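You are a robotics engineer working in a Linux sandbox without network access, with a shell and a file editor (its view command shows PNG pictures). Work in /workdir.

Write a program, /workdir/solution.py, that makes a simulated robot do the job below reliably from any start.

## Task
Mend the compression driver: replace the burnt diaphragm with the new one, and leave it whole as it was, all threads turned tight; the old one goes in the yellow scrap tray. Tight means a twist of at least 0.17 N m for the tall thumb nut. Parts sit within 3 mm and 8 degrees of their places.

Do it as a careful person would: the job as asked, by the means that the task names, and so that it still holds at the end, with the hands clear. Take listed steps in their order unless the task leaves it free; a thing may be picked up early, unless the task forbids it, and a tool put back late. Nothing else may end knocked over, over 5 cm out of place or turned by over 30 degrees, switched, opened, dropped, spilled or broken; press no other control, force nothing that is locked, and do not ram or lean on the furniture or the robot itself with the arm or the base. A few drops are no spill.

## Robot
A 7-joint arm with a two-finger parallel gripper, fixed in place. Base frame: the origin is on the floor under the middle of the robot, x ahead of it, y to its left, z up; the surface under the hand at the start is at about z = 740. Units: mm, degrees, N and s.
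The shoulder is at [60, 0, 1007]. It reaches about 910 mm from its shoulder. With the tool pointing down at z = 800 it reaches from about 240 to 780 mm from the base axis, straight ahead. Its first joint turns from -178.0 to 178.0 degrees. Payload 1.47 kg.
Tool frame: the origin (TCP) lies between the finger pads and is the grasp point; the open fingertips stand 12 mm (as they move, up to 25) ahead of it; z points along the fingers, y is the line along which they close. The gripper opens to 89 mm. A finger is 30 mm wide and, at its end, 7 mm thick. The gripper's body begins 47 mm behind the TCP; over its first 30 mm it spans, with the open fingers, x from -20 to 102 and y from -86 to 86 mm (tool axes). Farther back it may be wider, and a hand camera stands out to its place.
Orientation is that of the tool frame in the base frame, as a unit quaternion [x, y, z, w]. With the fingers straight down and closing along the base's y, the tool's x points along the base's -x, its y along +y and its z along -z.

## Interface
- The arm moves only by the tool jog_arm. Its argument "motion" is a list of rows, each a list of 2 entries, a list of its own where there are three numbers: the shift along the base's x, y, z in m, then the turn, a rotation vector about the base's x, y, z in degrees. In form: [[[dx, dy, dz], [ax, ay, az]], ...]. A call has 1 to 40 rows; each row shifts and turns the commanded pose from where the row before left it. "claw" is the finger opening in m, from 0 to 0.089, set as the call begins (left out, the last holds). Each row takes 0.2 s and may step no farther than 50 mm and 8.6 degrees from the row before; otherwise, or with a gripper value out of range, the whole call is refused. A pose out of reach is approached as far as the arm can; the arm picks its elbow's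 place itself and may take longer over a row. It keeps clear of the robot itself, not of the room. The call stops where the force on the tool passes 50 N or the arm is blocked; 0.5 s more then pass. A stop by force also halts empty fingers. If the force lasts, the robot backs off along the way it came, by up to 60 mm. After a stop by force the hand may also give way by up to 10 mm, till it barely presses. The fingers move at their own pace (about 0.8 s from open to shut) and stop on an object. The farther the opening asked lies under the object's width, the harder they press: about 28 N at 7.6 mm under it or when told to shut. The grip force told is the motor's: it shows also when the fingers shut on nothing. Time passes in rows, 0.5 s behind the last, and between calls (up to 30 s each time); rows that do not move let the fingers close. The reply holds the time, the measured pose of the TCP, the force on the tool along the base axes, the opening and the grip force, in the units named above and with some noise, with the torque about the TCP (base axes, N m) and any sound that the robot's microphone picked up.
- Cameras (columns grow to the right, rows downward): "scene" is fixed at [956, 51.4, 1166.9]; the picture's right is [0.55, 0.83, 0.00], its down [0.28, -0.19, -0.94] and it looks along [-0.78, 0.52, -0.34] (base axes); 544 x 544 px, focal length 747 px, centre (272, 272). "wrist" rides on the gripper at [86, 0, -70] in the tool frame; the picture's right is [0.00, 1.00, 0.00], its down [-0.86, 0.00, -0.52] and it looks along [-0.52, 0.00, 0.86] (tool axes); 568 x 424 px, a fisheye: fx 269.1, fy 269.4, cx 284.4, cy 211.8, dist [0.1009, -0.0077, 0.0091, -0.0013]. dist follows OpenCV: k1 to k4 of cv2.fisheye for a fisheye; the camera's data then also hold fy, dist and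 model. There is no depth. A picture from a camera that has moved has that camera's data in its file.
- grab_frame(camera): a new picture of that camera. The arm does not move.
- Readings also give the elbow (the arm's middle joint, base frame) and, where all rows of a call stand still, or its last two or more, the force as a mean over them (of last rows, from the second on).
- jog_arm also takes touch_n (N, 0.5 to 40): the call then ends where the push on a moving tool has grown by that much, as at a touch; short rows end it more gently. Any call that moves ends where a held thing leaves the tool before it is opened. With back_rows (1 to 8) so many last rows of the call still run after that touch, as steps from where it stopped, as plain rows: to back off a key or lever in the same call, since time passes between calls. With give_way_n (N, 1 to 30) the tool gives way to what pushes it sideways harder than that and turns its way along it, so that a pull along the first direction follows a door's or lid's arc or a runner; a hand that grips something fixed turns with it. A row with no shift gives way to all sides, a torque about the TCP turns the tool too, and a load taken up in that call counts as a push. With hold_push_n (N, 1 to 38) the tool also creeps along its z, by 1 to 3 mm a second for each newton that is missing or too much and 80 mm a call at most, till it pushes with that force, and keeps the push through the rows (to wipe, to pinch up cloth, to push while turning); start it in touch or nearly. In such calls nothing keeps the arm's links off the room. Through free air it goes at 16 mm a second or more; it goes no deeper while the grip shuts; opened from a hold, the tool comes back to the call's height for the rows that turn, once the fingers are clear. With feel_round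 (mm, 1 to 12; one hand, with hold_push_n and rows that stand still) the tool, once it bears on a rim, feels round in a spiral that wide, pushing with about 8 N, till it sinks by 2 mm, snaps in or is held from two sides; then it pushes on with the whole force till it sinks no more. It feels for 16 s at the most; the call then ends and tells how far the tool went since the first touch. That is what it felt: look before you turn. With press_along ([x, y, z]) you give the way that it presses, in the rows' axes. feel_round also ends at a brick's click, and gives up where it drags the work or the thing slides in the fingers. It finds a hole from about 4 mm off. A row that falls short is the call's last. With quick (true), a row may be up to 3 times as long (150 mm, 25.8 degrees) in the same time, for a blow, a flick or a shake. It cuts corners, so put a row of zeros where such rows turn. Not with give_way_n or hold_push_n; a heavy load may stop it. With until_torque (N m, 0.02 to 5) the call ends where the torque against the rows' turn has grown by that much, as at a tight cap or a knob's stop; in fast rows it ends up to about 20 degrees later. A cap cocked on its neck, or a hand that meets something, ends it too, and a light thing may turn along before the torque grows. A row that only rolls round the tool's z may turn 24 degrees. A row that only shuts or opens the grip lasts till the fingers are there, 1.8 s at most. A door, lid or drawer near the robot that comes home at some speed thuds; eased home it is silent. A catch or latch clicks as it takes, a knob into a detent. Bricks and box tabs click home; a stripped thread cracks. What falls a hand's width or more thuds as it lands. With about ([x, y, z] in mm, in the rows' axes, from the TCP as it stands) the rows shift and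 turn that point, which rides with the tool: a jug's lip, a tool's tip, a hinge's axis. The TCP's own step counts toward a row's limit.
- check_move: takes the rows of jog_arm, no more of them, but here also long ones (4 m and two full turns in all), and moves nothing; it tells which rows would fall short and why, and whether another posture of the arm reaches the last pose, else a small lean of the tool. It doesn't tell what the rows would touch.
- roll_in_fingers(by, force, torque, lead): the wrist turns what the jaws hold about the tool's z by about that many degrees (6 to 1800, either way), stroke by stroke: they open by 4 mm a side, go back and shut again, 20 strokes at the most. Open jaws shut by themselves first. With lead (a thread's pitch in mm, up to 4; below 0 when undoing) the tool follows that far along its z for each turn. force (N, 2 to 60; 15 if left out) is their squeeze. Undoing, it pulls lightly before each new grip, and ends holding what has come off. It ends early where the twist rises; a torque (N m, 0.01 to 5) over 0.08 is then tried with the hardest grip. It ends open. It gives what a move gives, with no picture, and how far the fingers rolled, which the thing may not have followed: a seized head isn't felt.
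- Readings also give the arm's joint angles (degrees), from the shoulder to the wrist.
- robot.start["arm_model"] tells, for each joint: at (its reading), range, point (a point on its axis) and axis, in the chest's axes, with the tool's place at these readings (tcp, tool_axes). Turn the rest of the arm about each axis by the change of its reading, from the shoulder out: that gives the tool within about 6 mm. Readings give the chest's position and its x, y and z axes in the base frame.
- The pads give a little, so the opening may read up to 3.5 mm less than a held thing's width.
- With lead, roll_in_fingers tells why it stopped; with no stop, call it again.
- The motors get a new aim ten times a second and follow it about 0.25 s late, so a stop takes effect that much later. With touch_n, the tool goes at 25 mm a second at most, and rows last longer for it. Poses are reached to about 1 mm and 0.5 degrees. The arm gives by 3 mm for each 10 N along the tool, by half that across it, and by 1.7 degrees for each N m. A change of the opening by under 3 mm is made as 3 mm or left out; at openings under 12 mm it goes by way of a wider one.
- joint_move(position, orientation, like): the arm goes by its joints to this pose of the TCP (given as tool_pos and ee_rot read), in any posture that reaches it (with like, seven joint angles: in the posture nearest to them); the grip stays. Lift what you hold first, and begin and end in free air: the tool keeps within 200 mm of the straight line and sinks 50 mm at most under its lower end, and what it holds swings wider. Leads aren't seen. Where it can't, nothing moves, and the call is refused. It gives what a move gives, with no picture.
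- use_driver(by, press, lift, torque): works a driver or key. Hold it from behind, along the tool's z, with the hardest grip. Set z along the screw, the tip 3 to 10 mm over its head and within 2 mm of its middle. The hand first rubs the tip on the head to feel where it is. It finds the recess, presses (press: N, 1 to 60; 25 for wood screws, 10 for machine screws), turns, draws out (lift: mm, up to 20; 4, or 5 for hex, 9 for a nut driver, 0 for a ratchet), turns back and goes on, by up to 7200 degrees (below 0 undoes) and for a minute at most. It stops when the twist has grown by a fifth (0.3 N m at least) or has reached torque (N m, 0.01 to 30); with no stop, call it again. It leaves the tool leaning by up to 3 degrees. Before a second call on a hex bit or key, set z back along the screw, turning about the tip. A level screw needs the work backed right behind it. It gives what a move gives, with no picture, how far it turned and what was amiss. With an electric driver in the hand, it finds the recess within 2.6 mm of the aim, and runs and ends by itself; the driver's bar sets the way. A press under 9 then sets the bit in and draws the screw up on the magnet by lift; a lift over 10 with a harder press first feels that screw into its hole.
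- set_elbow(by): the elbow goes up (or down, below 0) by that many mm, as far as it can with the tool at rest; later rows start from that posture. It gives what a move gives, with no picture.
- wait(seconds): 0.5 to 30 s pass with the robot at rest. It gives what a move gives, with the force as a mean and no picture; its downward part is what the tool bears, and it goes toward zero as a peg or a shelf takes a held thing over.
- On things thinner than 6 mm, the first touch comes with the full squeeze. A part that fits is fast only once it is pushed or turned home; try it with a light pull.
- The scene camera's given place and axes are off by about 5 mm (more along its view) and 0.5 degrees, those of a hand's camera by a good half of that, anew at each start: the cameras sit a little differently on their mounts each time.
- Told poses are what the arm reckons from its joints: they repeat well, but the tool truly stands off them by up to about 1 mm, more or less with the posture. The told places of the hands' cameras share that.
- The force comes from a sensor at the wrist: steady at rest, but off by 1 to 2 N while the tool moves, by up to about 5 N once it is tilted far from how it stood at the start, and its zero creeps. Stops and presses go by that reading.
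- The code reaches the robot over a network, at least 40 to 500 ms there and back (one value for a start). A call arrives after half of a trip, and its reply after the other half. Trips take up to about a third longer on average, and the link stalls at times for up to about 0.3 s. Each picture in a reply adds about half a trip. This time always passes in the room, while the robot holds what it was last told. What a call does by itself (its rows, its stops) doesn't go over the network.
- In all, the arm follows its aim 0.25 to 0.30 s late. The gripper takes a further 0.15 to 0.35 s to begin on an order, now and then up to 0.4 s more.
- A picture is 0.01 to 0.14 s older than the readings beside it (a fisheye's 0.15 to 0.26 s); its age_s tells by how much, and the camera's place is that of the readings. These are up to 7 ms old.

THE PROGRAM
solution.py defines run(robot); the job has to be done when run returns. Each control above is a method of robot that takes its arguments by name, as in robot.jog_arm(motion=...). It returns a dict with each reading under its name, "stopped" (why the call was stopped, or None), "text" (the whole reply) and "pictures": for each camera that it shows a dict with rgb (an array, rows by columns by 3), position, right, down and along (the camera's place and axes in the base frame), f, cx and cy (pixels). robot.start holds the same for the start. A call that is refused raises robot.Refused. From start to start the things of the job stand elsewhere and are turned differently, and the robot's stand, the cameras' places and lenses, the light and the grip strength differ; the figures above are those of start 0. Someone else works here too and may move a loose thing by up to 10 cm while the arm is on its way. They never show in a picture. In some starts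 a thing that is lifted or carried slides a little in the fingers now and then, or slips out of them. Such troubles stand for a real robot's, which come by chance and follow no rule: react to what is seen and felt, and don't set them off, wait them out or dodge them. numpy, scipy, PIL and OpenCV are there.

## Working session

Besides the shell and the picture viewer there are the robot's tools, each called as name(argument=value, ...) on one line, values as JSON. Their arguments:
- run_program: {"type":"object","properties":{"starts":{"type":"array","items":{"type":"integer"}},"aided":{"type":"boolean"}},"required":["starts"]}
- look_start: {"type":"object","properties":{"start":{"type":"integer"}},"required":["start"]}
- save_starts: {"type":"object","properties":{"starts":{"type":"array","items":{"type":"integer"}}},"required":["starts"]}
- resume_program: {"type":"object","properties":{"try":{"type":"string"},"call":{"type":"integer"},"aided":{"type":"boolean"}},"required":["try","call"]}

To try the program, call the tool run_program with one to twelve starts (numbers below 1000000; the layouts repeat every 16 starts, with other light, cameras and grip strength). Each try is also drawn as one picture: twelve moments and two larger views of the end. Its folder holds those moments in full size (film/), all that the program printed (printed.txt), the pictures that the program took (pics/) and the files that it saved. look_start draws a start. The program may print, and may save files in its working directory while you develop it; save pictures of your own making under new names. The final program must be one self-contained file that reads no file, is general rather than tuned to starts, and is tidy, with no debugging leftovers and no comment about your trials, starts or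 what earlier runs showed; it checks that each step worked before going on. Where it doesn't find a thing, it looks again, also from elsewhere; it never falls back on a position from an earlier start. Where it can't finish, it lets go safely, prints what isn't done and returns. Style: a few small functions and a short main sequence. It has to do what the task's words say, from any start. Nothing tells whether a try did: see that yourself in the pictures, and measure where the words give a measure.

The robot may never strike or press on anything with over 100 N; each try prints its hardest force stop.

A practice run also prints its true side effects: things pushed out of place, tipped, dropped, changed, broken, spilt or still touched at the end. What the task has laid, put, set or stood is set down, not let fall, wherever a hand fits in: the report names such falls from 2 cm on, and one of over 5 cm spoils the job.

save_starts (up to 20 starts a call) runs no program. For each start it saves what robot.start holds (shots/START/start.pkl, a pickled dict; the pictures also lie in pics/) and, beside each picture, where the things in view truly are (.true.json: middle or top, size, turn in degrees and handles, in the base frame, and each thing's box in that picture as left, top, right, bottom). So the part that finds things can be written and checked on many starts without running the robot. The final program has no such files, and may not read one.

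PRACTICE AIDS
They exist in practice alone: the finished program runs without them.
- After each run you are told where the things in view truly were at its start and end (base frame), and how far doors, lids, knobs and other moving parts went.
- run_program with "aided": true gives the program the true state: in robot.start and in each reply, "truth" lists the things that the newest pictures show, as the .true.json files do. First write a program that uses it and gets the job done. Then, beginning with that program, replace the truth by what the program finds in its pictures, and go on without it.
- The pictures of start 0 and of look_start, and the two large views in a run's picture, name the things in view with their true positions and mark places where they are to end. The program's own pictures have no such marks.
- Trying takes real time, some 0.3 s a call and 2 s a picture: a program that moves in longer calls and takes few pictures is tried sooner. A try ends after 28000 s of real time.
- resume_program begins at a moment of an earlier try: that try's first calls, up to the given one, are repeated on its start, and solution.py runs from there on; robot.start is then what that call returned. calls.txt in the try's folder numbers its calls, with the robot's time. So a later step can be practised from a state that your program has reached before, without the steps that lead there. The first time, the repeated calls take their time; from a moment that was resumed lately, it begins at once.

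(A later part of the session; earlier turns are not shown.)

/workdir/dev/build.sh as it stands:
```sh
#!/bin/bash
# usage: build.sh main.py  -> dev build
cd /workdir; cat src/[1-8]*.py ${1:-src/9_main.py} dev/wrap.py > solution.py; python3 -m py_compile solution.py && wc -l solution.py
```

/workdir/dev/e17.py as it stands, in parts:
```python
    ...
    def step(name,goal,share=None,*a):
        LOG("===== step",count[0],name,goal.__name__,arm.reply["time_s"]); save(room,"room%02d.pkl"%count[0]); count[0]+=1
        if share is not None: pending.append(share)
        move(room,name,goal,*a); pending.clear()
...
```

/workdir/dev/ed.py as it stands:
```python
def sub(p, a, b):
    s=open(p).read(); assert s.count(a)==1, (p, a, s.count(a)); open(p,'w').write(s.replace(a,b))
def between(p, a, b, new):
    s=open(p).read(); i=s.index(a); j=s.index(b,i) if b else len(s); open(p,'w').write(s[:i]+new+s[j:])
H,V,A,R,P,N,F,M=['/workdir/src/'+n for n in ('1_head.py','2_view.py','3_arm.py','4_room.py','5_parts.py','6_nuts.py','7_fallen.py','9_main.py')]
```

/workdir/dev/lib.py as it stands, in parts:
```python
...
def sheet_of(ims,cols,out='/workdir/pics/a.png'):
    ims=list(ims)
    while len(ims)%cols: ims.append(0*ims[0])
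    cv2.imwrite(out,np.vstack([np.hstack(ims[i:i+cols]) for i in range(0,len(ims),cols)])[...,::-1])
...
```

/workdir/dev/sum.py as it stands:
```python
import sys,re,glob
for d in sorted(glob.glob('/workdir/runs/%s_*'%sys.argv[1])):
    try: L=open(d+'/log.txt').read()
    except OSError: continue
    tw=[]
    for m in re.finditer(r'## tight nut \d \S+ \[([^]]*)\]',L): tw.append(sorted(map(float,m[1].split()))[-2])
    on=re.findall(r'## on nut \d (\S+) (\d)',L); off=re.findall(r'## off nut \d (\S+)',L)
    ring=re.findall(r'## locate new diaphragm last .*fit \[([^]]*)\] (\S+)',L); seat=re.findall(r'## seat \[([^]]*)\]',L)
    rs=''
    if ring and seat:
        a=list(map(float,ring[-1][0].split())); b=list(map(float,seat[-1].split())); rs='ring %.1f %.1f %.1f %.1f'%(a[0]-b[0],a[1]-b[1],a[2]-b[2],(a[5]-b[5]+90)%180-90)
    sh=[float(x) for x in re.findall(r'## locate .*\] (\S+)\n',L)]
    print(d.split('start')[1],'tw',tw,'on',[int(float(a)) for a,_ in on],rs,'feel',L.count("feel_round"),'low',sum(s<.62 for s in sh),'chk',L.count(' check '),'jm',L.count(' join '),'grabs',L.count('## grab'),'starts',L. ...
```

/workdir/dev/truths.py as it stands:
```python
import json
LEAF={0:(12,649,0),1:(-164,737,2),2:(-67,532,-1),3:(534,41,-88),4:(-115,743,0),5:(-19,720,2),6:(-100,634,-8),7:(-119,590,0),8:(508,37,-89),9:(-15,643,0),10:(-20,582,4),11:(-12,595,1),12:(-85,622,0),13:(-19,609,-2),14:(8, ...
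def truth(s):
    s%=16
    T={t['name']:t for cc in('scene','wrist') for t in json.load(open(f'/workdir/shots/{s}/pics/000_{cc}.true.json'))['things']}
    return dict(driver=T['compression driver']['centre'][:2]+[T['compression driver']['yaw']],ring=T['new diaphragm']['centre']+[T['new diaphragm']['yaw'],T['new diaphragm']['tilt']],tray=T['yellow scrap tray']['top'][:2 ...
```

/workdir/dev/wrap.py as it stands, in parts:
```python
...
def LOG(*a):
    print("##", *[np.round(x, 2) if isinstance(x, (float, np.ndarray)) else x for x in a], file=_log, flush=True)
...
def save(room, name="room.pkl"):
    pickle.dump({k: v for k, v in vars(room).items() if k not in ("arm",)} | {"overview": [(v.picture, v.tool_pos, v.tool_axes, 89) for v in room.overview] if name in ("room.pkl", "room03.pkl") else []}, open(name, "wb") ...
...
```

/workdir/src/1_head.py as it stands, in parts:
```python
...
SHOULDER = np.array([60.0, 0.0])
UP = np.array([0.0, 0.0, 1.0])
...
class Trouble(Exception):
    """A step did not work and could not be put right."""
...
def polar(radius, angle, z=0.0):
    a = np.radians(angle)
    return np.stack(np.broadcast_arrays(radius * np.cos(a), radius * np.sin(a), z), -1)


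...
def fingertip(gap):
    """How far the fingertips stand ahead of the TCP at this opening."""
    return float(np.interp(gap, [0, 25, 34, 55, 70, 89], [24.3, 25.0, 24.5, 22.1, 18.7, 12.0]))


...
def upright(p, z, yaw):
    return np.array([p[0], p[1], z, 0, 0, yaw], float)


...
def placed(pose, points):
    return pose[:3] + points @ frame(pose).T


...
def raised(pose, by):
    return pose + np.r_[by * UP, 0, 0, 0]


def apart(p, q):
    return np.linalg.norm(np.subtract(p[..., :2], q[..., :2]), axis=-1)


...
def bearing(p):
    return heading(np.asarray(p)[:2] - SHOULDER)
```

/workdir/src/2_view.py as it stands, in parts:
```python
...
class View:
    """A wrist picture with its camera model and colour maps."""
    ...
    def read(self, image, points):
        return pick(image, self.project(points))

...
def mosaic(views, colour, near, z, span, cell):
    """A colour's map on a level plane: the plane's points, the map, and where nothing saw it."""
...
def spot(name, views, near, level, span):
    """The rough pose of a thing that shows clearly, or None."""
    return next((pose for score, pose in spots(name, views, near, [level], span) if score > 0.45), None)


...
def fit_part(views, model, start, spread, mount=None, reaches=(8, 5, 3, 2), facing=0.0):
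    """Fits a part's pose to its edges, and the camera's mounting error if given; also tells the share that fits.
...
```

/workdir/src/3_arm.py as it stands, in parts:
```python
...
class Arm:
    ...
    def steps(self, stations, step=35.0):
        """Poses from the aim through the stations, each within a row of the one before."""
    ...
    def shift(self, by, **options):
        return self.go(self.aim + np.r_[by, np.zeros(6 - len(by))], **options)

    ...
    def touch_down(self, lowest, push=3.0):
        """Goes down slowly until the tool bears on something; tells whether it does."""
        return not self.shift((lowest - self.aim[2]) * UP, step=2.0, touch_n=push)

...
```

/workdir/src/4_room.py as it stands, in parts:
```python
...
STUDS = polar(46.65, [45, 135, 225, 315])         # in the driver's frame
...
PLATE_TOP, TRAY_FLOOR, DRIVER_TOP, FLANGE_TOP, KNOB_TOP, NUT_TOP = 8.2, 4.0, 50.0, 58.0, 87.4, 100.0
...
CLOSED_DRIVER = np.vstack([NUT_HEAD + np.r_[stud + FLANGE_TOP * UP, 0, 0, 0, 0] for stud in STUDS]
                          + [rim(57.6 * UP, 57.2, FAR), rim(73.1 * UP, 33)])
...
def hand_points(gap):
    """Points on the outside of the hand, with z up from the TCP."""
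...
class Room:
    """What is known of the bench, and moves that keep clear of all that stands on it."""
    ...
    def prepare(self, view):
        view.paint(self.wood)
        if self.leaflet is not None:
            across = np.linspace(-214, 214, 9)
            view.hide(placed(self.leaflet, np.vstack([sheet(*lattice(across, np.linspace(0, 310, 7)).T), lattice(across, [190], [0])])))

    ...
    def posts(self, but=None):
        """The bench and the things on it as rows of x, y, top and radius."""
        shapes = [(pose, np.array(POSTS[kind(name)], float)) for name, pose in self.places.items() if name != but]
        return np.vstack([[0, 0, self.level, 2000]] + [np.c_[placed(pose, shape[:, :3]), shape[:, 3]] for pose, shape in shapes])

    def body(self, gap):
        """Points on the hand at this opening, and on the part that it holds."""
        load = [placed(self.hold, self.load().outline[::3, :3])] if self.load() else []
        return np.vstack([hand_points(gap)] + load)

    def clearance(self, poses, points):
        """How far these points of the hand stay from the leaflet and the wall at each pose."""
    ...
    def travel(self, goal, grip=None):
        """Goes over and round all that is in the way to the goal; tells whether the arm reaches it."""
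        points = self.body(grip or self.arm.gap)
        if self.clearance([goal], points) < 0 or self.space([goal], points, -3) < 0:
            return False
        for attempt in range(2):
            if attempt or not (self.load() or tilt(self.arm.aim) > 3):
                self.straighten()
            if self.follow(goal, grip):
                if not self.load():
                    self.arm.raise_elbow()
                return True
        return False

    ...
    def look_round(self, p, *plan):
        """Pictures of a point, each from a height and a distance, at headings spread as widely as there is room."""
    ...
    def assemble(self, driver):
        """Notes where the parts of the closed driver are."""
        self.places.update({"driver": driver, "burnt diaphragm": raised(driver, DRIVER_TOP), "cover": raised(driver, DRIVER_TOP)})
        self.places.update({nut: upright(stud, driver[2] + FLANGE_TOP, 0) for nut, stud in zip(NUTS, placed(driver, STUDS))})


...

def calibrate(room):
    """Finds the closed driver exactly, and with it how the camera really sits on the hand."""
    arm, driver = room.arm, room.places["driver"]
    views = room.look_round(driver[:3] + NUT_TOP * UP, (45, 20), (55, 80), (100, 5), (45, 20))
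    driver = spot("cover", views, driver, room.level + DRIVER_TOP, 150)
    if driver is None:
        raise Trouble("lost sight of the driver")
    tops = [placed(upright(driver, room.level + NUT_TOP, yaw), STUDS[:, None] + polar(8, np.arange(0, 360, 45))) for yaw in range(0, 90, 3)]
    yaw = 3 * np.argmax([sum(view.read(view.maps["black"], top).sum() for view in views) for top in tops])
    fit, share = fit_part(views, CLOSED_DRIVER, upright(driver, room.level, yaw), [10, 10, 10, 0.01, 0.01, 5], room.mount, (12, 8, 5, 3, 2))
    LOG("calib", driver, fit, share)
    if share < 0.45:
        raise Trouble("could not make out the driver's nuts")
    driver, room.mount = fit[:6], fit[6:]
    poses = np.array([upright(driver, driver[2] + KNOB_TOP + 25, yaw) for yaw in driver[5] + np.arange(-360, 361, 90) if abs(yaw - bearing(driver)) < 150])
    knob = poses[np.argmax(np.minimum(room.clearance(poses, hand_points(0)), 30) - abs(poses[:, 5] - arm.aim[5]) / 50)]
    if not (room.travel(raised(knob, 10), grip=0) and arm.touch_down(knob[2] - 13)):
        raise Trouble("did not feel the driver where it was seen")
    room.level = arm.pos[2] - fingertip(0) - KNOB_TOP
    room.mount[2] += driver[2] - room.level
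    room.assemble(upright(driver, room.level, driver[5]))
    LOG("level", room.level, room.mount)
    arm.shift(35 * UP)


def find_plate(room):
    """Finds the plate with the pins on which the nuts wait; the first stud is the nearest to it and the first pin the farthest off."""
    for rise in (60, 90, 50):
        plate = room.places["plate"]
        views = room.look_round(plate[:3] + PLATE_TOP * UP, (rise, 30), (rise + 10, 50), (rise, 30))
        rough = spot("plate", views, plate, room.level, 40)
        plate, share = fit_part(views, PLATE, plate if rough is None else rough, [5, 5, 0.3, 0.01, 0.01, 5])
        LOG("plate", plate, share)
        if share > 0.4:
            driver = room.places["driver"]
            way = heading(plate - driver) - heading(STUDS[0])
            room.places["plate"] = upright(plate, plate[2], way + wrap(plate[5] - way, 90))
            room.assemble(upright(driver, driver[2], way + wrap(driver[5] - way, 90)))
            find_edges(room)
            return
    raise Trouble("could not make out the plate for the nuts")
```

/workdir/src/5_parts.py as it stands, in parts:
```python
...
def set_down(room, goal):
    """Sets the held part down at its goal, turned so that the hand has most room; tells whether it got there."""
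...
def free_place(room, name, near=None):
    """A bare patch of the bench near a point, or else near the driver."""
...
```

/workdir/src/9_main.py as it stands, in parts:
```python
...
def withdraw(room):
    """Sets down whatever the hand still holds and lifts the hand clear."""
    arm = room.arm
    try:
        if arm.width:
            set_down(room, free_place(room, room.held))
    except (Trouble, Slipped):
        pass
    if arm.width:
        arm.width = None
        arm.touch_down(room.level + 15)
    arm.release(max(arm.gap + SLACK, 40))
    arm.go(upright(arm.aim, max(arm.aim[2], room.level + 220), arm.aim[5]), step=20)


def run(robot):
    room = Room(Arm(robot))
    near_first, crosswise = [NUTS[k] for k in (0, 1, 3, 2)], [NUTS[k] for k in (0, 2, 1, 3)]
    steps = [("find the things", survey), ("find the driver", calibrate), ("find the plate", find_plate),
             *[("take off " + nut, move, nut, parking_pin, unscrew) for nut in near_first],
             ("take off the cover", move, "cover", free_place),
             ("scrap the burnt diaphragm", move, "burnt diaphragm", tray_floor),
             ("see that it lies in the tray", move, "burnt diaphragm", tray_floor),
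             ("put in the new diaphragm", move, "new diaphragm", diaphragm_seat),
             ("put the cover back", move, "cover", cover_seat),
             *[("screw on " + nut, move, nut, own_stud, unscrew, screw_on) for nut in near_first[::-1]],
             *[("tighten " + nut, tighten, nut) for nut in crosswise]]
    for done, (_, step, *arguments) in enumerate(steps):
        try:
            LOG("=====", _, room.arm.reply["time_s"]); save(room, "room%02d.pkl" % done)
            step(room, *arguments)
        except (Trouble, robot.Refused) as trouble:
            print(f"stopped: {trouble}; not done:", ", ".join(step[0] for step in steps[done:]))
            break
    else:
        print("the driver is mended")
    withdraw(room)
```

```bash
cd /workdir && cat > /tmp/e1.py <<'EOF'
exec(open('/workdir/dev/ed.py').read())
sub(R, "points = self.body(grip or self.arm.gap)", "points = self.body(self.arm.gap if grip is None else grip)")
between(R, "def calibrate(room):", "def find_plate(room):", '''def calibrate(room):
    """Finds the closed driver exactly, and with it how the camera really sits on the hand."""
    for rise in (45, 70, 55):
        driver = room.places["driver"]
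        views = room.look_round(driver[:3] + NUT_TOP * UP, (rise, 20), (rise + 10, 80), (rise + 55, 5), (rise, 20))
        driver = spot("cover", views, driver, room.level + DRIVER_TOP, 150)
        if driver is None:
            continue
        heads = STUDS[:, None] + polar(8, np.arange(0, 360, 45))
        yaw = max(range(0, 90, 3), key=lambda yaw: sum(
            view.read(view.maps["black"], placed(upright(driver, room.level + NUT_TOP, yaw), heads)).sum() for view in views))
        fit, share = fit_part(views, CLOSED_DRIVER, upright(driver, room.level, yaw), [10, 10, 10, 0.01, 0.01, 5], room.mount, (12, 8, 5, 3, 2))
        LOG("calib", driver, fit, share)
        room.assemble(upright(fit, room.level, fit[5]) if share > 0.45 else upright(driver, room.level, yaw))
        if share > 0.45:
            room.level = feel_knob(room, fit[:6]) - KNOB_TOP
            room.mount = raised(fit[6:], fit[2] - room.level)
            room.assemble(upright(fit, room.level, fit[5]))
            LOG("level", room.level, room.mount)
            return
    raise Trouble("could not make out the driver")


def feel_knob(room, driver):
    """The height of the cover's knob, as the shut fingers feel it between the nuts."""
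    arm, expected = room.arm, np.array([driver[2], room.level]) + KNOB_TOP + fingertip(0)
    yaws = [yaw for yaw in driver[5] + np.arange(-360, 361, 90) if abs(yaw - bearing(driver)) < 150]
    poses = np.array([upright(driver, expected.min(), yaw) for yaw in yaws])
    ease = np.minimum(room.clearance(poses, hand_points(0)), 30) - abs(poses[:, 5] - arm.aim[5]) / 50
    for pose in poses[np.argsort(-ease)]:
        if room.travel(upright(pose, expected.max() + 14, pose[5]), grip=0) and arm.touch_down(pose[2] - 10):
            height = arm.pos[2] - fingertip(0)
            arm.shift(35 * UP)
            return height
    raise Trouble("did not feel the driver where it was seen")


''')
sub(M, '''    for done, (_, step, *arguments) in enumerate(steps):
        try:
            LOG("=====", _, room.arm.reply["time_s"]); save(room, "room%02d.pkl" % done)
            step(room, *arguments)
        except (Trouble, robot.Refused) as trouble:
            print(f"stopped: {trouble}; not done:", ", ".join(step[0] for step in steps[done:]))
            break
    else:
        print("the driver is mended")
    withdraw(room)''', '''    for done, (_, step, *arguments) in enumerate(steps):
        try:
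            LOG("=====", _, room.arm.reply["time_s"]); save(room, "room%02d.pkl" % done)
            step(room, *arguments)
        except Exception as trouble:
            LOG(traceback.format_exc())
            print(f"stopped: {trouble}; not done:", ", ".join(step[0] for step in steps[done:]))
            break
    else:
        print("the driver is mended")
    withdraw(room)''')
sub(M, '''    try:
        if arm.width:
            set_down(room, free_place(room, room.held))
    except (Trouble, Slipped):
        pass
''', '''    if arm.width:
        with suppress(Exception):
            set_down(room, free_place(room, room.held))
''')
EOF
python3 /tmp/e1.py && dev/build.sh
```

```text
1435 solution.py
```

run_program(starts=[123,128,129,130,131,132,133,134])

```text
start 123: the program ran to its end; ended at 1694 s after 856 calls; force stops 0; side effects: none; picture: runs/029_start123/film.png
truly, at the start (base frame, mm): compression driver middle [293.0, 479.0, 773.0], turned -20.0 degrees; new diaphragm middle [157.0, 416.0, 748.0], turned -92.0 degrees; driver cover middle [293.0, 479.0, 809.0], turned -20.0 degrees; tall thumb nut middle [251.0, 459.0, 819.0], turned -20.0 degrees; tall thumb nut middle [313.0, 436.0, 819.0], turned -20.0 degrees; tall thumb nut middle [336.0, 498.0, 819.0], turned -20.0 degrees; tall thumb nut middle [274.0, 521.0, 819.0], turned -20.0 degrees; yellow scrap tray top [505.0, 422.0, 744.0], turned 0.0 degrees; scrap tray middle [505.0, 422.0, 754.0], turned 0.0 degrees; leaflet middle [-12.0, 595.0, 873.0], turned 1.0 degrees
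truly, at the end (base frame, mm): compression driver middle [293.0, 478.0, 773.0], turned -20.0 degrees; driver cover middle [294.0, 479.0, 809.0], turned -20.0 degrees; tall thumb nut middle [251.0, 459.0, 819.0], turned 92.0 degrees; tall thumb nut middle [313.0, 436.0, 819.0], turned -166.0 degrees; tall thumb nut middle [336.0, 498.0, 819.0], turned 87.0 degrees; tall thumb nut middle [274.0, 521.0, 819.0], turned -7.0 degrees; burnt diaphragm middle [508.0, 425.0, 752.0], turned 65.0 degrees; yellow scrap tray top [505.0, 422.0, 744.0], turned 0.0 degrees; leaflet middle [-12.0, 595.0, 873.0], turned 1.0 degrees; scrap tray middle [505.0, 422.0, 754.0], turned 0.0 degrees
truly, parts that move: way bar (green end pushed in: it drives in; red: o slides from -5 (shut) to 5 (open) mm: 5 at the start, 5 to 5 on the way, 5 at the end; electric cross screwdriver shaft turns from 0 (shut) to 360 (open) degrees: -0 at the start, -0 to -0 on the way, -0 at the end
the driver is mended

start 128: the program ran to its end; ended at 1729 s after 785 calls; force stops 0; side effects: none; picture: runs/029_start128/film.png
truly, at the start (base frame, mm): compression driver middle [332.0, 519.0, 773.0], turned -48.0 degrees; new diaphragm middle [144.0, 495.0, 748.0], turned 69.0 degrees; driver cover middle [332.0, 519.0, 809.0], turned -48.0 degrees; tall thumb nut middle [285.0, 521.0, 819.0], turned -48.0 degrees; tall thumb nut middle [329.0, 472.0, 819.0], turned -48.0 degrees; tall thumb nut middle [378.0, 516.0, 819.0], turned -48.0 degrees; tall thumb nut middle [334.0, 566.0, 819.0], turned -48.0 degrees; yellow scrap tray top [505.0, 472.0, 744.0], turned 0.0 degrees; scrap tray middle [505.0, 472.0, 754.0], turned 0.0 degrees
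truly, at the end (base frame, mm): compression driver middle [332.0, 518.0, 773.0], turned -48.0 degrees; driver cover middle [332.0, 519.0, 809.0], turned -48.0 degrees; tall thumb nut middle [285.0, 520.0, 819.0], turned 68.0 degrees; tall thumb nut middle [329.0, 471.0, 819.0], turned 65.0 degrees; tall thumb nut middle [378.0, 515.0, 819.0], turned 163.0 degrees; tall thumb nut middle [334.0, 564.0, 819.0], turned 58.0 degrees; burnt diaphragm middle [501.0, 475.0, 752.0], turned -120.0 degrees; yellow scrap tray top [505.0, 472.0, 744.0], turned 0.0 degrees; scrap tray middle [505.0, 472.0, 754.0], turned 0.0 degrees; leaflet middle [12.0, 649.0, 873.0], turned 0.0 degrees
truly, parts that move: way bar (green end pushed in: it drives in; red: o slides from -5 (shut) to 5 (open) mm: 5 at the start, 5 to 5 on the way, 5 at the end; electric cross screwdriver shaft turns from 0 (shut) to 360 (open) degrees: -0 at the start, -0 to -0 on the way, -0 at the end
the driver is mended

start 129: the program ran to its end; ended at 1733 s after 796 calls; force stops 0; side effects: none; picture: runs/029_start129/film.png
truly, at the start (base frame, mm): compression driver middle [152.0, 519.0, 773.0], turned 53.0 degrees; new diaphragm middle [-74.0, 483.0, 748.0], turned 60.0 degrees; driver cover middle [152.0, 519.0, 809.0], turned 53.0 degrees; tall thumb nut middle [158.0, 473.0, 819.0], turned 53.0 degrees; tall thumb nut middle [198.0, 526.0, 819.0], turned 53.0 degrees; tall thumb nut middle [145.0, 565.0, 819.0], turned 53.0 degrees; tall thumb nut middle [105.0, 513.0, 819.0], turned 53.0 degrees; yellow scrap tray top [355.0, 572.0, 744.0], turned 0.0 degrees; scrap tray middle [355.0, 572.0, 754.0], turned 0.0 degrees
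truly, at the end (base frame, mm): compression driver middle [151.0, 519.0, 773.0], turned 53.0 degrees; driver cover middle [151.0, 519.0, 809.0], turned 52.0 degrees; tall thumb nut middle [157.0, 473.0, 819.0], turned 166.0 degrees; tall thumb nut middle [197.0, 525.0, 819.0], turned 164.0 degrees; tall thumb nut middle [145.0, 565.0, 819.0], turned 160.0 degrees; tall thumb nut middle [105.0, 513.0, 819.0], turned 154.0 degrees; burnt diaphragm middle [352.0, 576.0, 752.0], turned 0.0 degrees; yellow scrap tray top [355.0, 572.0, 744.0], turned 0.0 degrees; scrap tray middle [355.0, 572.0, 754.0], turned 0.0 degrees; leaflet middle [-164.0, 737.0, 873.0], turned 2.0 degrees
truly, parts that move: way bar (green end pushed in: it drives in; red: o slides from -5 (shut) to 5 (open) mm: 5 at the start, 5 to 5 on the way, 5 at the end
the nut slipped from the fingers
the driver is mended

start 130: the program ran to its end; ended at 1789 s after 927 calls; force stops 0; side effects: none; picture: runs/029_start130/film.png
truly, at the start (base frame, mm): compression driver middle [298.0, 506.0, 773.0], turned -17.0 degrees; new diaphragm middle [148.0, 299.0, 748.0], turned 24.0 degrees; driver cover middle [298.0, 506.0, 809.0], turned -17.0 degrees; tall thumb nut middle [257.0, 484.0, 819.0], turned -17.0 degrees; tall thumb nut middle [320.0, 465.0, 819.0], turned -17.0 degrees; tall thumb nut middle [339.0, 528.0, 819.0], turned -17.0 degrees; tall thumb nut middle [276.0, 547.0, 819.0], turned -17.0 degrees; yellow scrap tray top [455.0, 422.0, 744.0], turned 0.0 degrees; scrap tray middle [455.0, 422.0, 754.0], turned 0.0 degrees
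truly, at the end (base frame, mm): compression driver middle [298.0, 506.0, 773.0], turned -16.0 degrees; driver cover middle [298.0, 506.0, 809.0], turned -16.0 degrees; tall thumb nut middle [257.0, 483.0, 819.0], turned 119.0 degrees; tall thumb nut middle [320.0, 465.0, 819.0], turned 96.0 degrees; tall thumb nut middle [339.0, 528.0, 819.0], turned 91.0 degrees; tall thumb nut middle [275.0, 547.0, 819.0], turned 86.0 degrees; burnt diaphragm middle [459.0, 426.0, 752.0], turned 65.0 degrees; yellow scrap tray top [455.0, 422.0, 744.0], turned 0.0 degrees; scrap tray middle [455.0, 422.0, 754.0], turned 0.0 degrees; leaflet middle [-67.0, 532.0, 873.0], turned -1.0 degrees
truly, parts that move: way bar (green end pushed in: it drives in; red: o slides from -5 (shut) to 5 (open) mm: 5 at the start, 5 to 5 on the way, 5 at the end; electric cross screwdriver shaft turns from 0 (shut) to 360 (open) degrees: -0 at the start, -0 to -0 on the way, -0 at the end
the driver is mended

start 131: the program ran to its end; ended at 1680 s after 820 calls; force stops 0; side effects: none; picture: runs/029_start131/film.png
truly, at the start (base frame, mm): compression driver middle [315.0, -311.0, 773.0], turned -82.0 degrees; new diaphragm middle [381.0, 13.0, 754.0], turned -179.0 degrees; driver cover middle [315.0, -311.0, 809.0], turned -82.0 degrees; tall thumb nut middle [278.0, -283.0, 819.0], turned -82.0 degrees; tall thumb nut middle [288.0, -348.0, 819.0], turned -82.0 degrees; tall thumb nut middle [353.0, -339.0, 819.0], turned -82.0 degrees; tall thumb nut middle [343.0, -273.0, 819.0], turned -82.0 degrees; yellow scrap tray top [511.0, -261.0, 744.0], turned 176.0 degrees; scrap tray middle [511.0, -261.0, 754.0], turned 176.0 degrees; leaflet middle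 [534.0, 41.0, 873.0], turned -88.0 degrees
truly, at the end (base frame, mm): compression driver middle [315.0, -310.0, 773.0], turned -82.0 degrees; driver cover middle [315.0, -310.0, 809.0], turned -83.0 degrees; tall thumb nut middle [278.0, -282.0, 819.0], turned 26.0 degrees; tall thumb nut middle [287.0, -348.0, 819.0], turned 141.0 degrees; tall thumb nut middle [352.0, -339.0, 819.0], turned 7.0 degrees; tall thumb nut middle [343.0, -273.0, 819.0], turned 30.0 degrees; burnt diaphragm middle [507.0, -263.0, 752.0], turned -80.0 degrees; yellow scrap tray top [511.0, -261.0, 744.0], turned 176.0 degrees; scrap tray middle [511.0, -261.0, 754.0], turned 176.0 degrees; leaflet middle [534.0, 41.0, 873.0], turned -88.0 degrees
truly, parts that move: electric cross screwdriver shaft turns from 0 (shut) to 360 (open) degrees: -0 at the start, -0 to -0 on the way, -0 at the end; way bar (green end pushed in: it drives in; red: o slides from -5 (shut) to 5 (open) mm: 5 at the start, 5 to 5 on the way, 5 at the end
the driver is mended

start 132: the program ran to its end; ended at 1756 s after 843 calls; force stops 0; side effects: none; picture: runs/029_start132/film.png
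truly, at the start (base frame, mm): compression driver middle [187.0, 662.0, 773.0], turned -7.0 degrees; new diaphragm middle [-13.0, 496.0, 754.0], turned 107.0 degrees; driver cover middle [187.0, 662.0, 809.0], turned -7.0 degrees; tall thumb nut middle [151.0, 634.0, 819.0], turned -7.0 degrees; tall thumb nut middle [216.0, 626.0, 819.0], turned -7.0 degrees; tall thumb nut middle [224.0, 691.0, 819.0], turned -7.0 degrees; tall thumb nut middle [159.0, 699.0, 819.0], turned -7.0 degrees; yellow scrap tray top [405.0, 572.0, 744.0], turned 0.0 degrees; scrap tray middle [405.0, 572.0, 754.0], turned 0.0 degrees
truly, at the end (base frame, mm): compression driver middle [187.0, 661.0, 773.0], turned -7.0 degrees; driver cover middle [187.0, 661.0, 809.0], turned -7.0 degrees; tall thumb nut middle [150.0, 632.0, 819.0], turned 27.0 degrees; tall thumb nut middle [216.0, 625.0, 819.0], turned -146.0 degrees; tall thumb nut middle [223.0, 690.0, 819.0], turned -152.0 degrees; tall thumb nut middle [158.0, 698.0, 819.0], turned -73.0 degrees; burnt diaphragm middle [401.0, 577.0, 752.0], turned 65.0 degrees; yellow scrap tray top [405.0, 572.0, 744.0], turned 0.0 degrees; leaflet middle [-115.0, 743.0, 873.0], turned 0.0 degrees; scrap tray middle [405.0, 572.0, 754.0], turned 0.0 degrees
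truly, parts that move: way bar (green end pushed in: it drives in; red: o slides from -5 (shut) to 5 (open) mm: 5 at the start, 5 to 5 on the way, 5 at the end; electric cross screwdriver shaft turns from 0 (shut) to 360 (open) degrees: -0 at the start, -0 to -0 on the way, -0 at the end
the driver is mended

start 133: the program ran to its end; ended at 1589 s after 777 calls; force stops 0; side effects: none; picture: runs/029_start133/film.png
truly, at the start (base frame, mm): compression driver middle [213.0, 492.0, 773.0], turned -8.0 degrees; new diaphragm middle [29.0, 507.0, 755.0], turned -130.0 degrees; driver cover middle [213.0, 492.0, 809.0], turned -8.0 degrees; tall thumb nut middle [176.0, 464.0, 819.0], turned -8.0 degrees; tall thumb nut middle [241.0, 455.0, 819.0], turned -8.0 degrees; tall thumb nut middle [251.0, 520.0, 819.0], turned -8.0 degrees; tall thumb nut middle [185.0, 529.0, 819.0], turned -8.0 degrees; yellow scrap tray top [340.0, 649.0, 744.0], turned 82.0 degrees
truly, at the end (base frame, mm): compression driver middle [213.0, 492.0, 773.0], turned -8.0 degrees; driver cover middle [214.0, 492.0, 809.0], turned -9.0 degrees; tall thumb nut middle [176.0, 464.0, 819.0], turned 108.0 degrees; tall thumb nut middle [241.0, 455.0, 819.0], turned 104.0 degrees; tall thumb nut middle [251.0, 520.0, 819.0], turned -146.0 degrees; tall thumb nut middle [185.0, 530.0, 819.0], turned 105.0 degrees; burnt diaphragm middle [337.0, 651.0, 752.0], turned 49.0 degrees; yellow scrap tray top [340.0, 649.0, 744.0], turned 82.0 degrees; scrap tray middle [340.0, 649.0, 754.0], turned 82.0 degrees; leaflet middle [-19.0, 720.0, 873.0], turned 2.0 degrees
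truly, parts that move: electric cross screwdriver shaft turns from 0 (shut) to 360 (open) degrees: -0 at the start, -0 to -0 on the way, -0 at the end; way bar (green end pushed in: it drives in; red: o slides from -5 (shut) to 5 (open) mm: 5 at the start, 5 to 5 on the way, 5 at the end
the driver is mended

start 134: the program ran to its end; ended at 639 s after 275 calls; force stops 0; side effects: none; picture: runs/029_start134/film.png
truly, at the start (base frame, mm): compression driver middle [212.0, 504.0, 773.0], turned 14.0 degrees; new diaphragm middle [70.0, 416.0, 748.0], turned -148.0 degrees; driver cover middle [212.0, 504.0, 809.0], turned 14.0 degrees; tall thumb nut middle [188.0, 464.0, 819.0], turned 14.0 degrees; tall thumb nut middle [252.0, 480.0, 819.0], turned 14.0 degrees; tall thumb nut middle [236.0, 544.0, 819.0], turned 14.0 degrees; tall thumb nut middle [172.0, 528.0, 819.0], turned 14.0 degrees; yellow scrap tray top [405.0, 522.0, 744.0], turned 0.0 degrees; leaflet middle [-100.0, 634.0, 873.0], turned -8.0 degrees
truly, at the end (base frame, mm): compression driver middle [212.0, 503.0, 773.0], turned 15.0 degrees; new diaphragm middle [70.0, 416.0, 748.0], turned -148.0 degrees; driver cover middle [212.0, 503.0, 809.0], turned 15.0 degrees; tall thumb nut middle [-98.0, 454.0, 769.0], turned 53.0 degrees; tall thumb nut middle [-97.0, 509.0, 769.0], turned -162.0 degrees; tall thumb nut middle [-152.0, 509.0, 769.0], turned 99.0 degrees; tall thumb nut middle [-152.0, 455.0, 769.0], turned 41.0 degrees; yellow scrap tray top [405.0, 522.0, 744.0], turned 0.0 degrees; scrap tray middle [405.0, 522.0, 754.0], turned 0.0 degrees; leaflet middle [-100.0, 634.0, 873.0], turned -8.0 degrees
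stopped: found no bare place on the bench; not done: take off the cover, scrap the burnt diaphragm, see that it lies in the tray, put in the new diaphragm, put the cover back, screw on nut 3, screw on nut 4, screw on nut 2, screw on nut 1, tighten nut 1, tighten nut 3, tighten nut 2, tighten nut 4
```

```bash
cd /workdir && python3 dev/sum.py 029; tail -40 runs/029_start134/log.txt | cut -c1-220; cat dev/show.py dev/lib.py
```

```text
123 tw [0.28, 0.29, 0.24, 0.25] on [2125, 2117, 2116, 2119] ring -0.3 -0.1 0.6 -0.1 feel 0 low 0 chk 0 jm 0 grabs 8 starts 4 snd 0
128 tw [0.25, 0.29, 0.25, 0.26] on [2117, 2121, 2122, 2119] ring -0.1 -0.1 0.5 -0.3 feel 0 low 0 chk 0 jm 0 grabs 8 starts 4 snd 0
129 tw [0.24, 0.29, 0.25, 0.24] on [2120, 2125, 2114, 2115] ring 0.2 -0.1 0.2 -0.5 feel 0 low 2 chk 0 jm 0 grabs 9 starts 4 snd 0
130 tw [0.27, 0.25, 0.24, 0.29] on [2124, 2118, 2109, 2116] ring 0.1 -0.2 0.5 -0.3 feel 0 low 0 chk 82 jm 0 grabs 8 starts 4 snd 0
131 tw [0.24, 0.24, 0.25, 0.27] on [2116, 2138, 2122, 2121] ring 0.6 0.1 0.2 -0.1 feel 0 low 1 chk 0 jm 0 grabs 8 starts 4 snd 0
132 tw [0.24, 0.27, 0.24, 0.26] on [2108, 2112, 2116, 2117] ring 0.2 0.1 0.1 0.0 feel 0 low 0 chk 0 jm 0 grabs 8 starts 4 snd 0
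133 tw [0.25, 0.25, 0.25, 0.25] on [2118, 2124, 2120, 2108] ring 0.5 0.4 0.6 -0.1 feel 0 low 0 chk 0 jm 0 grabs 8 starts 4 snd 0
134 tw [] on []  feel 0 low 0 chk 0 jm 0 grabs 0 starts 0 snd 0
247 604.6 jog_ [24.6, -1.5, -0.2] -73 {'claw': 0.07} -> [-72.8, 507.9, 828.4] 177.4 F [-0.7, 0.5, -0.1] M [-0.07, -0.11, 0.0] g 69.6 0.0 j 14.8 -67.7  
248 605.6 jog_ [0.0, 0.0, 0.0] 0  -> [-72.9, 508.0, 828.4] 177.5 F [-0.82, 0.4, -0.19] M [-0.06, -0.12, 0.0] g 69.6 0.1 j 14.9 -67.7  
249 picture 
251 612.6 jog_ [-69.6, -4.4, 10.0] -170  -> [-142.8, 503.4, 838.0] 7.1 F [-0.7, 0.6, -0.1] M [-0.08, -0.1, 0.0] g 69.6 0.1 j -9.9 101.1  
252 613.6 jog_ [0.0, 0.0, 0.0] 0  -> [-142.8, 503.5, 838.1] 7.2 F [-0.81, 0.45, -0.09] M [-0.06, -0.12, -0.02] g 69.6 0.0 j -9.8 101.0  
253 picture 
## locate nut 3 last [-97.  508.7 747.2] fit [-96.57 508.93 747.87   0.     0.   249.89] 0.77
## ===== take off the cover 613.6
## free [302.94 406.91 739.8 ] 65.91
255 621.2 jog_ [385.4, -105.7, 1.8] 2  -> [243.2, 397.5, 839.6] 9.5 F [-0.9, 0.4, -0.3] M [-0.04, -0.15, 0.0] g 69.6 0.0 j -23.5 53.2  
256 622.3 jog_ [0.0, 0.0, 0.0] 0  -> [242.7, 397.5, 839.3] 9.5 F [-1.04, 0.27, -0.07] M [-0.04, -0.16, 0.0] g 69.6 0.0 j -23.5 53.2  
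257 picture 
## free [296.94 406.91 739.8 ] 60.0
259 624.7 jog_ [-5.9, -0.6, 0.0] 1  -> [237.4, 397.1, 839.4] 10.0 F [-0.9, 0.2, -0.1] M [-0.03, -0.13, -0.01] g 69.6 0.1 j -23.1 53.6  
260 625.8 jog_ [0.0, 0.0, 0.0] 0  -> [237.5, 397.2, 839.5] 10.0 F [-0.92, 0.22, -0.16] M [-0.02, -0.11, 0.0] g 69.6 0.0 j -23.1 53.6  
261 picture 
## free [302.94 406.91 739.8 ] 60.0
263 627.6 jog_ [5.9, 0.6, 0.0] -1  -> [243.3, 397.9, 839.6] 9.6 F [-0.9, 0.4, -0.1] M [-0.06, -0.14, -0.01] g 69.6 0.0 j -23.3 53.2  
264 628.6 jog_ [0.0, 0.0, 0.0] 0  -> [243.3, 397.7, 839.5] 9.5 F [-0.96, 0.25, -0.16] M [-0.07, -0.16, -0.01] g 69.6 0.0 j -23.3 53.2  
265 picture 
## free [302.94 406.91 739.8 ] 60.0
267 630.9 jog_ [0.0, 0.0, 0.0] 0  -> [243.4, 397.7, 839.5] 9.5 F [-0.95, 0.26, -0.16] M [-0.03, -0.14, -0.01] g 69.6 0.1 j -23.3 53.2  
268 631.9 jog_ [0.0, 0.0, 0.0] 0  -> [243.4, 397.8, 839.5] 9.5 F [-0.96, 0.26, -0.15] M [-0.04, -0.15, -0.01] g 69.6 0.1 j -23.3 53.2  
269 picture 
## free [302.94 406.91 739.8 ] 60.0
271 633.9 jog_ [0.0, 0.0, 0.0] 0  -> [243.4, 397.7, 839.5] 9.5 F [-0.98, 0.28, -0.17] M [-0.04, -0.15, -0.01] g 69.6 0.0 j -23.3 53.2  
272 634.9 jog_ [0.0, 0.0, 0.0] 0  -> [243.4, 397.7, 839.5] 9.5 F [-0.95, 0.26, -0.15] M [-0.03, -0.12, -0.01] g 69.6 0.1 j -23.3 53.2  
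273 picture 
## Traceback (most recent call last):
  File "solution.py", line 1385, in run
    step(room, *arguments)
    ~~~~^^^^^^^^^^^^^^^^^^
  File "solution.py", line 1089, in move
    goal = find_goal(room, name)
  File "solution.py", line 1128, in free_place
    raise Trouble("found no bare place on the bench")
<run_path>.Trouble: found no bare place on the bench

274 637.1 jog_ [0.0, 0.0, 0.0] 0 {'claw': 0.08059999999999999} -> [243.4, 397.7, 839.5] 9.5 F [-0.91, 0.28, -0.16] M [-0.07, -0.12, -0.01] g 80.8 0.0 j -23.3 53.2  
275 639.0 jog_ [0.0, 0.0, 120.0] 0  -> [242.5, 397.4, 959.9] 9.6 F [-0.9, 0.4, -0.3] M [-0.05, -0.13, -0.01] g 80.8 0.3 j -29.0 58.6  
exec(open('/workdir/dev/lib.py').read())
# show.py cols scale run:n run:n ...
ims=[]
for a in sys.argv[3:]:
    r,n=a.split(':'); d=glob.glob('/workdir/runs/'+r.replace('_','_start'))[0]
    f=sorted(glob.glob(d+'/v*.pkl'))[int(n)] if n[0]=='-' else d+'/v%03d.pkl'%int(n)
    im=pickle.load(open(f,'rb'))[0]['pictures']['wrist']['rgb']; im=(255*(im/255)**.8).astype(np.uint8)
    im=cv2.resize(im,None,fx=float(sys.argv[2]),fy=float(sys.argv[2]),interpolation=cv2.INTER_CUBIC); cv2.putText(im,a,(4,14),0,.5,(255,255,0),1); ims.append(im)
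sheet_of(ims,int(sys.argv[1]))
import sys,glob,time,pickle
sys.path.insert(0,'/workdir/dev')
for f in sorted(glob.glob('/workdir/src/*.py')): exec(open(f).read())
from truths import *
np.set_printoptions(precision=2,suppress=True,linewidth=220)
def LOG(*a): print('##',*a)
def pk(f,mount=np.zeros(6),wood=None):
    r,st=pickle.load(open(f,'rb')); v=View(r['pictures']['wrist'],np.array(st['tool_pos']),Rotation.from_quat(st['ee_rot']).as_matrix(),st['finger_gap'],mount)
    if wood is not None: v.paint(wood)
    return v
def crop(v,model,pose,sc=3,half=100,dots=True,gamma=.75):
    eye=(v.origin-pose[:3])@frame(pose); m=model[np.sum(model[:,3:6]*(eye-model[:,:3]),1)*model[:,6]>=0]
    uv=v.project(placed(pose,m[:,:3])); c=(uv.min(0)+uv.max(0))/2
    M=np.array([[sc,0,sc*(half-c[0])],[0,sc,sc*(half-c[1])]]); im=cv2.warpAffine((255*(v.rgb/255)**gamma).astype(np.uint8),M,(int(2*half*sc),int(2*half*sc)),flags=cv2.INTER_CUBIC)
    if dots:
        for q in uv@M[:,:2].T+M[:,2]: cv2.circle(im,(int(q[0]*16),int(q[1]*16)),10,(0,255,0),-1,shift=4)
    return im
def sheet_of(ims,cols,out='/workdir/pics/a.png'):
    ims=list(ims)
    while len(ims)%cols: ims.append(0*ims[0])
    cv2.imwrite(out,np.vstack([np.hstack(ims[i:i+cols]) for i in range(0,len(ims),cols)])[...,::-1])
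def fit_dims(sets,make,dims,spread,reaches=(5,3,2,2),dspread=2.):
    """sets: list of (views,pose); make(dims)->model with a fixed number of rows"""
    names=list(dims); n=len(names); x0=np.r_[[dims[k] for k in names],np.concatenate([p for _,p in sets])]; sp=np.r_[[dspread]*n,np.tile(spread,len(sets))]; x=x0.copy()
    for reach in reaches:
        mod=make(dict(zip(names,x))); M=[]
        for i,(V,_) in enumerate(sets):
            for v in V:
                P,N,T,W=match_edges(v,mod,x[n+6*i:][:6],reach); idx=np.linalg.norm(P[:,None]-mod[None,:,:3],axis=2).argmin(1); M.append((i,v,idx,N,T,W))
        w=np.concatenate([m[5] for m in M])
        def miss(x):
            mod=make(dict(zip(names,x)))
            return np.concatenate([np.sum((v.project(placed(x[n+6*i:][:6],mod[idx,:3]))-T)*N,1) for i,v,idx,N,T,W in M])
        def cost(x):
            m=miss(x); return np.r_[np.sqrt(w)*m/(1+(m*5/reach)**2)**.4,(x-x0)/sp]
        x=least_squares(cost,x,method='lm',x_scale=np.minimum(sp,1),max_nfev=12*len(x)).x
    d=dict(zip(names,np.round(x[:n],2).tolist())); print(d,'mad %.2f'%np.median(abs(miss(x))))
    return d,x[n:].reshape(-1,6)
def rimn(middle,radius,half=0,n=32):
    o=polar(1,np.linspace(0,360,n,endpoint=False)); return np.c_[middle+radius*o,o,np.full(n,half)]
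```

View /workdir/runs/029_start134/film.png

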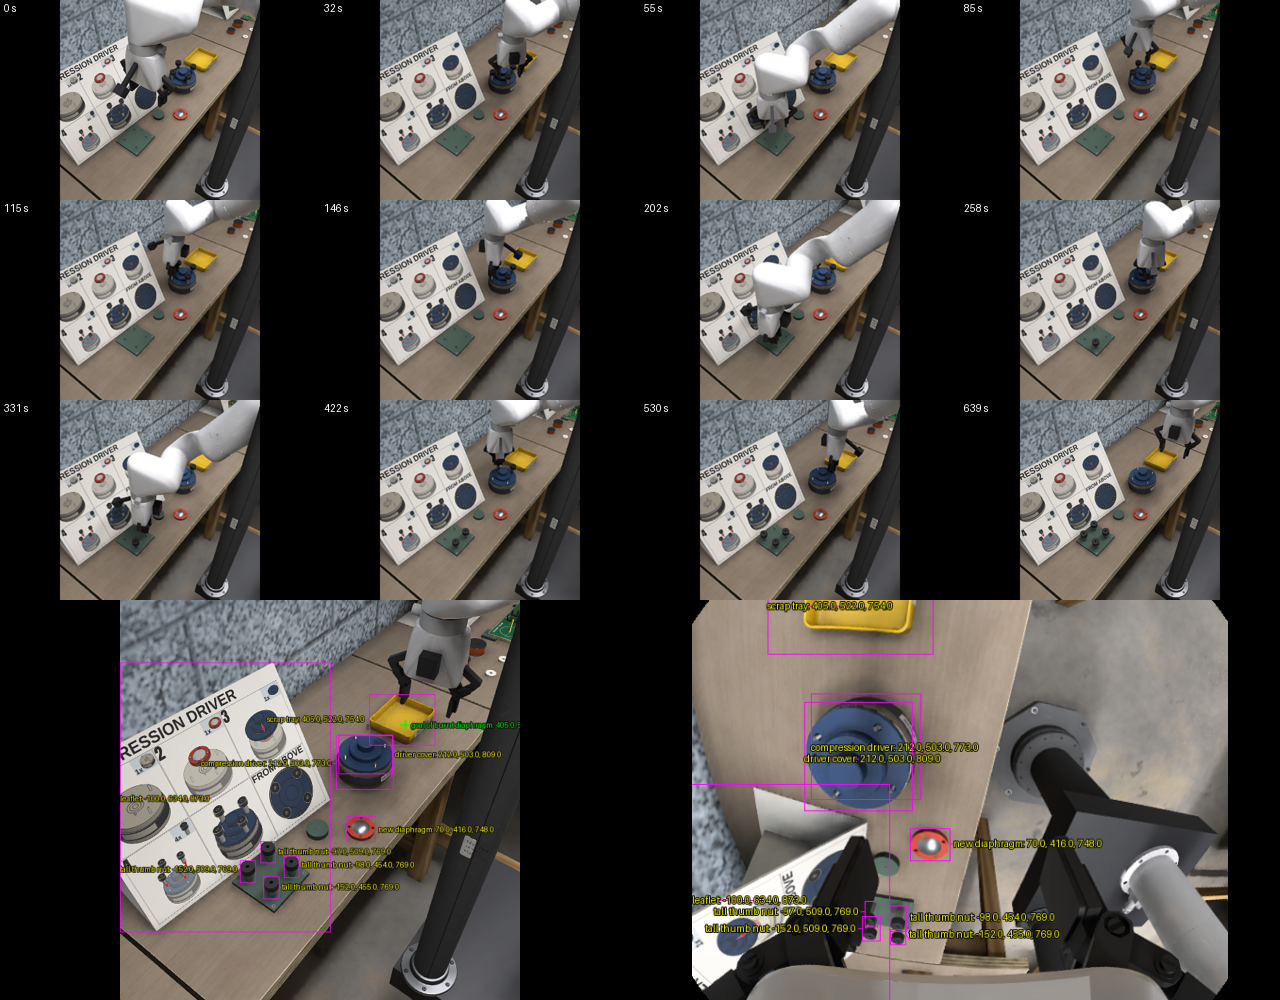

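```bash
cd /workdir && ls runs/029_start134/*.pkl | head -50 | tr '\n' ' ' && cat > /tmp/t1.py <<'EOF'
exec(open('/workdir/dev/lib.py').read())
class A: gap=70; width=None
def load(d,n):
    room=Room(A()); dd=pickle.load(open(d+'/room%02d.pkl'%n,'rb')); dd['overview']=pickle.load(open(d+'/room03.pkl','rb'))['overview']
    vars(room).update(dd); room.overview=[View(*a,room.mount) for a in room.overview]
    for v in room.overview: room.prepare(v)
    return room
ims=[]
for d in sys.argv[1:]:
    room=load(d,7); near=room.places['driver']; posts=room.posts(but='cover')[1:]; radius=57
    ground, wood, _ = mosaic(room.overview, "wood", near, room.level, 420, 6)
    bare = 6 * cv2.distanceTransform(cv2.medianBlur((wood > 0.5).astype(np.uint8), 3), cv2.DIST_L2, 5).ravel()
    ground = ground.reshape(-1, 3)
    space = np.minimum(bare, (apart(ground[:, None], posts) - posts[:, 3]).min(1))
    score = np.minimum(space, radius + 50) - apart(ground, near) / 15 - np.maximum(abs(apart(ground, SHOULDER) - 470) - 150, 0)
    n=wood.shape[0]
    im=np.dstack([wood*255, np.clip(space.reshape(n,n)*2,0,255), 255*((space>65)&(abs(apart(ground, SHOULDER) - 470) < 190)).reshape(n,n)]).astype(np.uint8)
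    k=score.argmax(); im[k//n,k%n]=0
    print(d,ground[k],space[k],room.depth, (score-100*(space<66)).max(), ground[(score-100*(space<66)).argmax()], space[(score-100*(space<66)).argmax()])
    ims.append(cv2.resize(np.ascontiguousarray(im.transpose(1,0,2)[::-1]),None,fx=2,fy=2,interpolation=cv2.INTER_NEAREST))
sheet_of(ims,4)
EOF
python3 /tmp/t1.py runs/029_start* runs/028_start12[0124567]
```

```text
runs/029_start134/room00.pkl runs/029_start134/room01.pkl runs/029_start134/room02.pkl runs/029_start134/room03.pkl runs/029_start134/room04.pkl runs/029_start134/room05.pkl runs/029_start134/room06.pkl runs/029_start134/room07.pkl runs/029_start134/v005.pkl runs/029_start134/v008.pkl runs/029_start134/v011.pkl runs/029_start134/v014.pkl runs/029_start134/v018.pkl runs/029_start134/v022.pkl runs/029_start134/v026.pkl runs/029_start134/v030.pkl runs/029_start134/v039.pkl runs/029_start134/v043.pkl runs/029_start134/v047.pkl runs/029_start134/v051.pkl runs/029_start134/v055.pkl runs/029_start134/v095.pkl runs/029_start134/v104.pkl runs/029_start134/v109.pkl runs/029_start134/v114.pkl runs/029_start134/v118.pkl runs/029_start134/v145.pkl runs/029_start134/v154.pkl runs/029_start134/v158.pkl runs/029_start134/v162.pkl runs/029_start134/v166.pkl runs/029_start134/v192.pkl runs/029_start134/v202.pkl runs/029_start134/v206.pkl runs/029_start134/v210.pkl runs/029_start134/v214.pkl runs/029_start134/v240.pkl runs/029_start134/v249.pkl runs/029_start134/v253.pkl runs/029_start134/v257.pkl runs/029_start134/v261.pkl runs/029_start134/v265.pkl runs/029_start134/v269.pkl runs/029_start134/v273.pkl runs/029_start123 [251.23 335.05 740.  ] 90.0 (np.float64(98.16939370174543), np.float64(692.9021533134966)) 80.0 [251.23 335.05 740.  ] 90.0
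runs/029_start128 [229.85 398.81 740.5 ] 97.49285698088025 (np.float64(81.1197939137548), np.float64(741.147831108086)) 86.9933331821549 [229.85 398.81 740.5 ] 97.49285698088025
runs/029_start129 [ 30.8  465.25 740.1 ] 69.14775395151881 (np.float64(96.40373793073776), np.float64(842.1679557612553)) 60.37506907173429 [ 30.8  465.25 740.1 ] 69.14775395151881
runs/029_start130 [267.77 350.35 740.2 ] 98.8584275384847 (np.float64(42.09724600909396), np.float64(697.0690050152862)) 88.26786570258572 [267.77 350.35 740.2 ] 98.8584275384847
runs/029_start131 [ 357.71 -172.6   740.6 ] 84.2497833620557 (np.float64(32.66680210060055), np.float64(646.441406492775)) 74.63313113791865 [ 357.71 -172.6   740.6 ] 84.2497833620557
runs/029_start132 [145.35 499.85 739.6 ] 107.35590817177624 (np.float64(184.75236928507385), np.float64(835.4692160316739)) 95.84293945521492 [145.35 499.85 739.6 ] 107.35590817177624
runs/029_start133 [441.88 486.13 740.7 ] 95.90699768066406 (np.float64(219.5175975720994), np.float64(840.2463471405592)) 80.70173543366549 [441.88 486.13 740.7 ] 95.90699768066406
runs/029_start134 [302.94 412.91 739.8 ] 62.36580758073717 (np.float64(77.04140252481768), np.float64(793.7452111769295)) 1.390696755614968 [194.94 664.91 739.8 ] 70.72560119628906
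runs/028_start120 [ 504.63 -279.13  740.  ] 108.0 (np.float64(-93.36331263799153), np.float64(641.62918171844)) 95.4 [ 504.63 -279.13  740.  ] 108.0
runs/028_start121 [208.26 380.85 740.1 ] 80.58449416631979 (np.float64(88.84293674132769), np.float64(745.5154539887391)) 71.2121945552318 [208.26 380.85 740.1 ] 80.58449416631979
runs/028_start122 [315.94 413.12 740.4 ] 107.14065932620943 (np.float64(89.04101911780637), np.float64(693.3803198558207)) 95.8572893782527 [315.94 413.12 740.4 ] 107.14065932620943
runs/028_start124 [239.64 400.22 739.8 ] 100.66978454589844 (np.float64(138.5035836644801), np.float64(743.3761145352054)) 87.06390346454248 [239.64 400.22 739.8 ] 100.66978454589844
runs/028_start125 [335.33 372.64 740.1 ] 74.23583945135522 (np.float64(178.77364590952152), np.float64(746.3033080480798)) 64.4297189136502 [335.33 372.64 740.1 ] 74.23583945135522
runs/028_start126 [221.76 342.52 740.4 ] 91.08839416503906 (np.float64(25.9817511171761), np.float64(695.9762452267296)) 80.84339538514651 [221.76 342.52 740.4 ] 91.08839416503906
runs/028_start127 [125.03 341.8  739.9 ] 91.181396484375 (np.float64(83.12949593385196), np.float64(703.4901591526329)) 80.93639770448245 [125.03 341.8  739.9 ] 91.181396484375
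```

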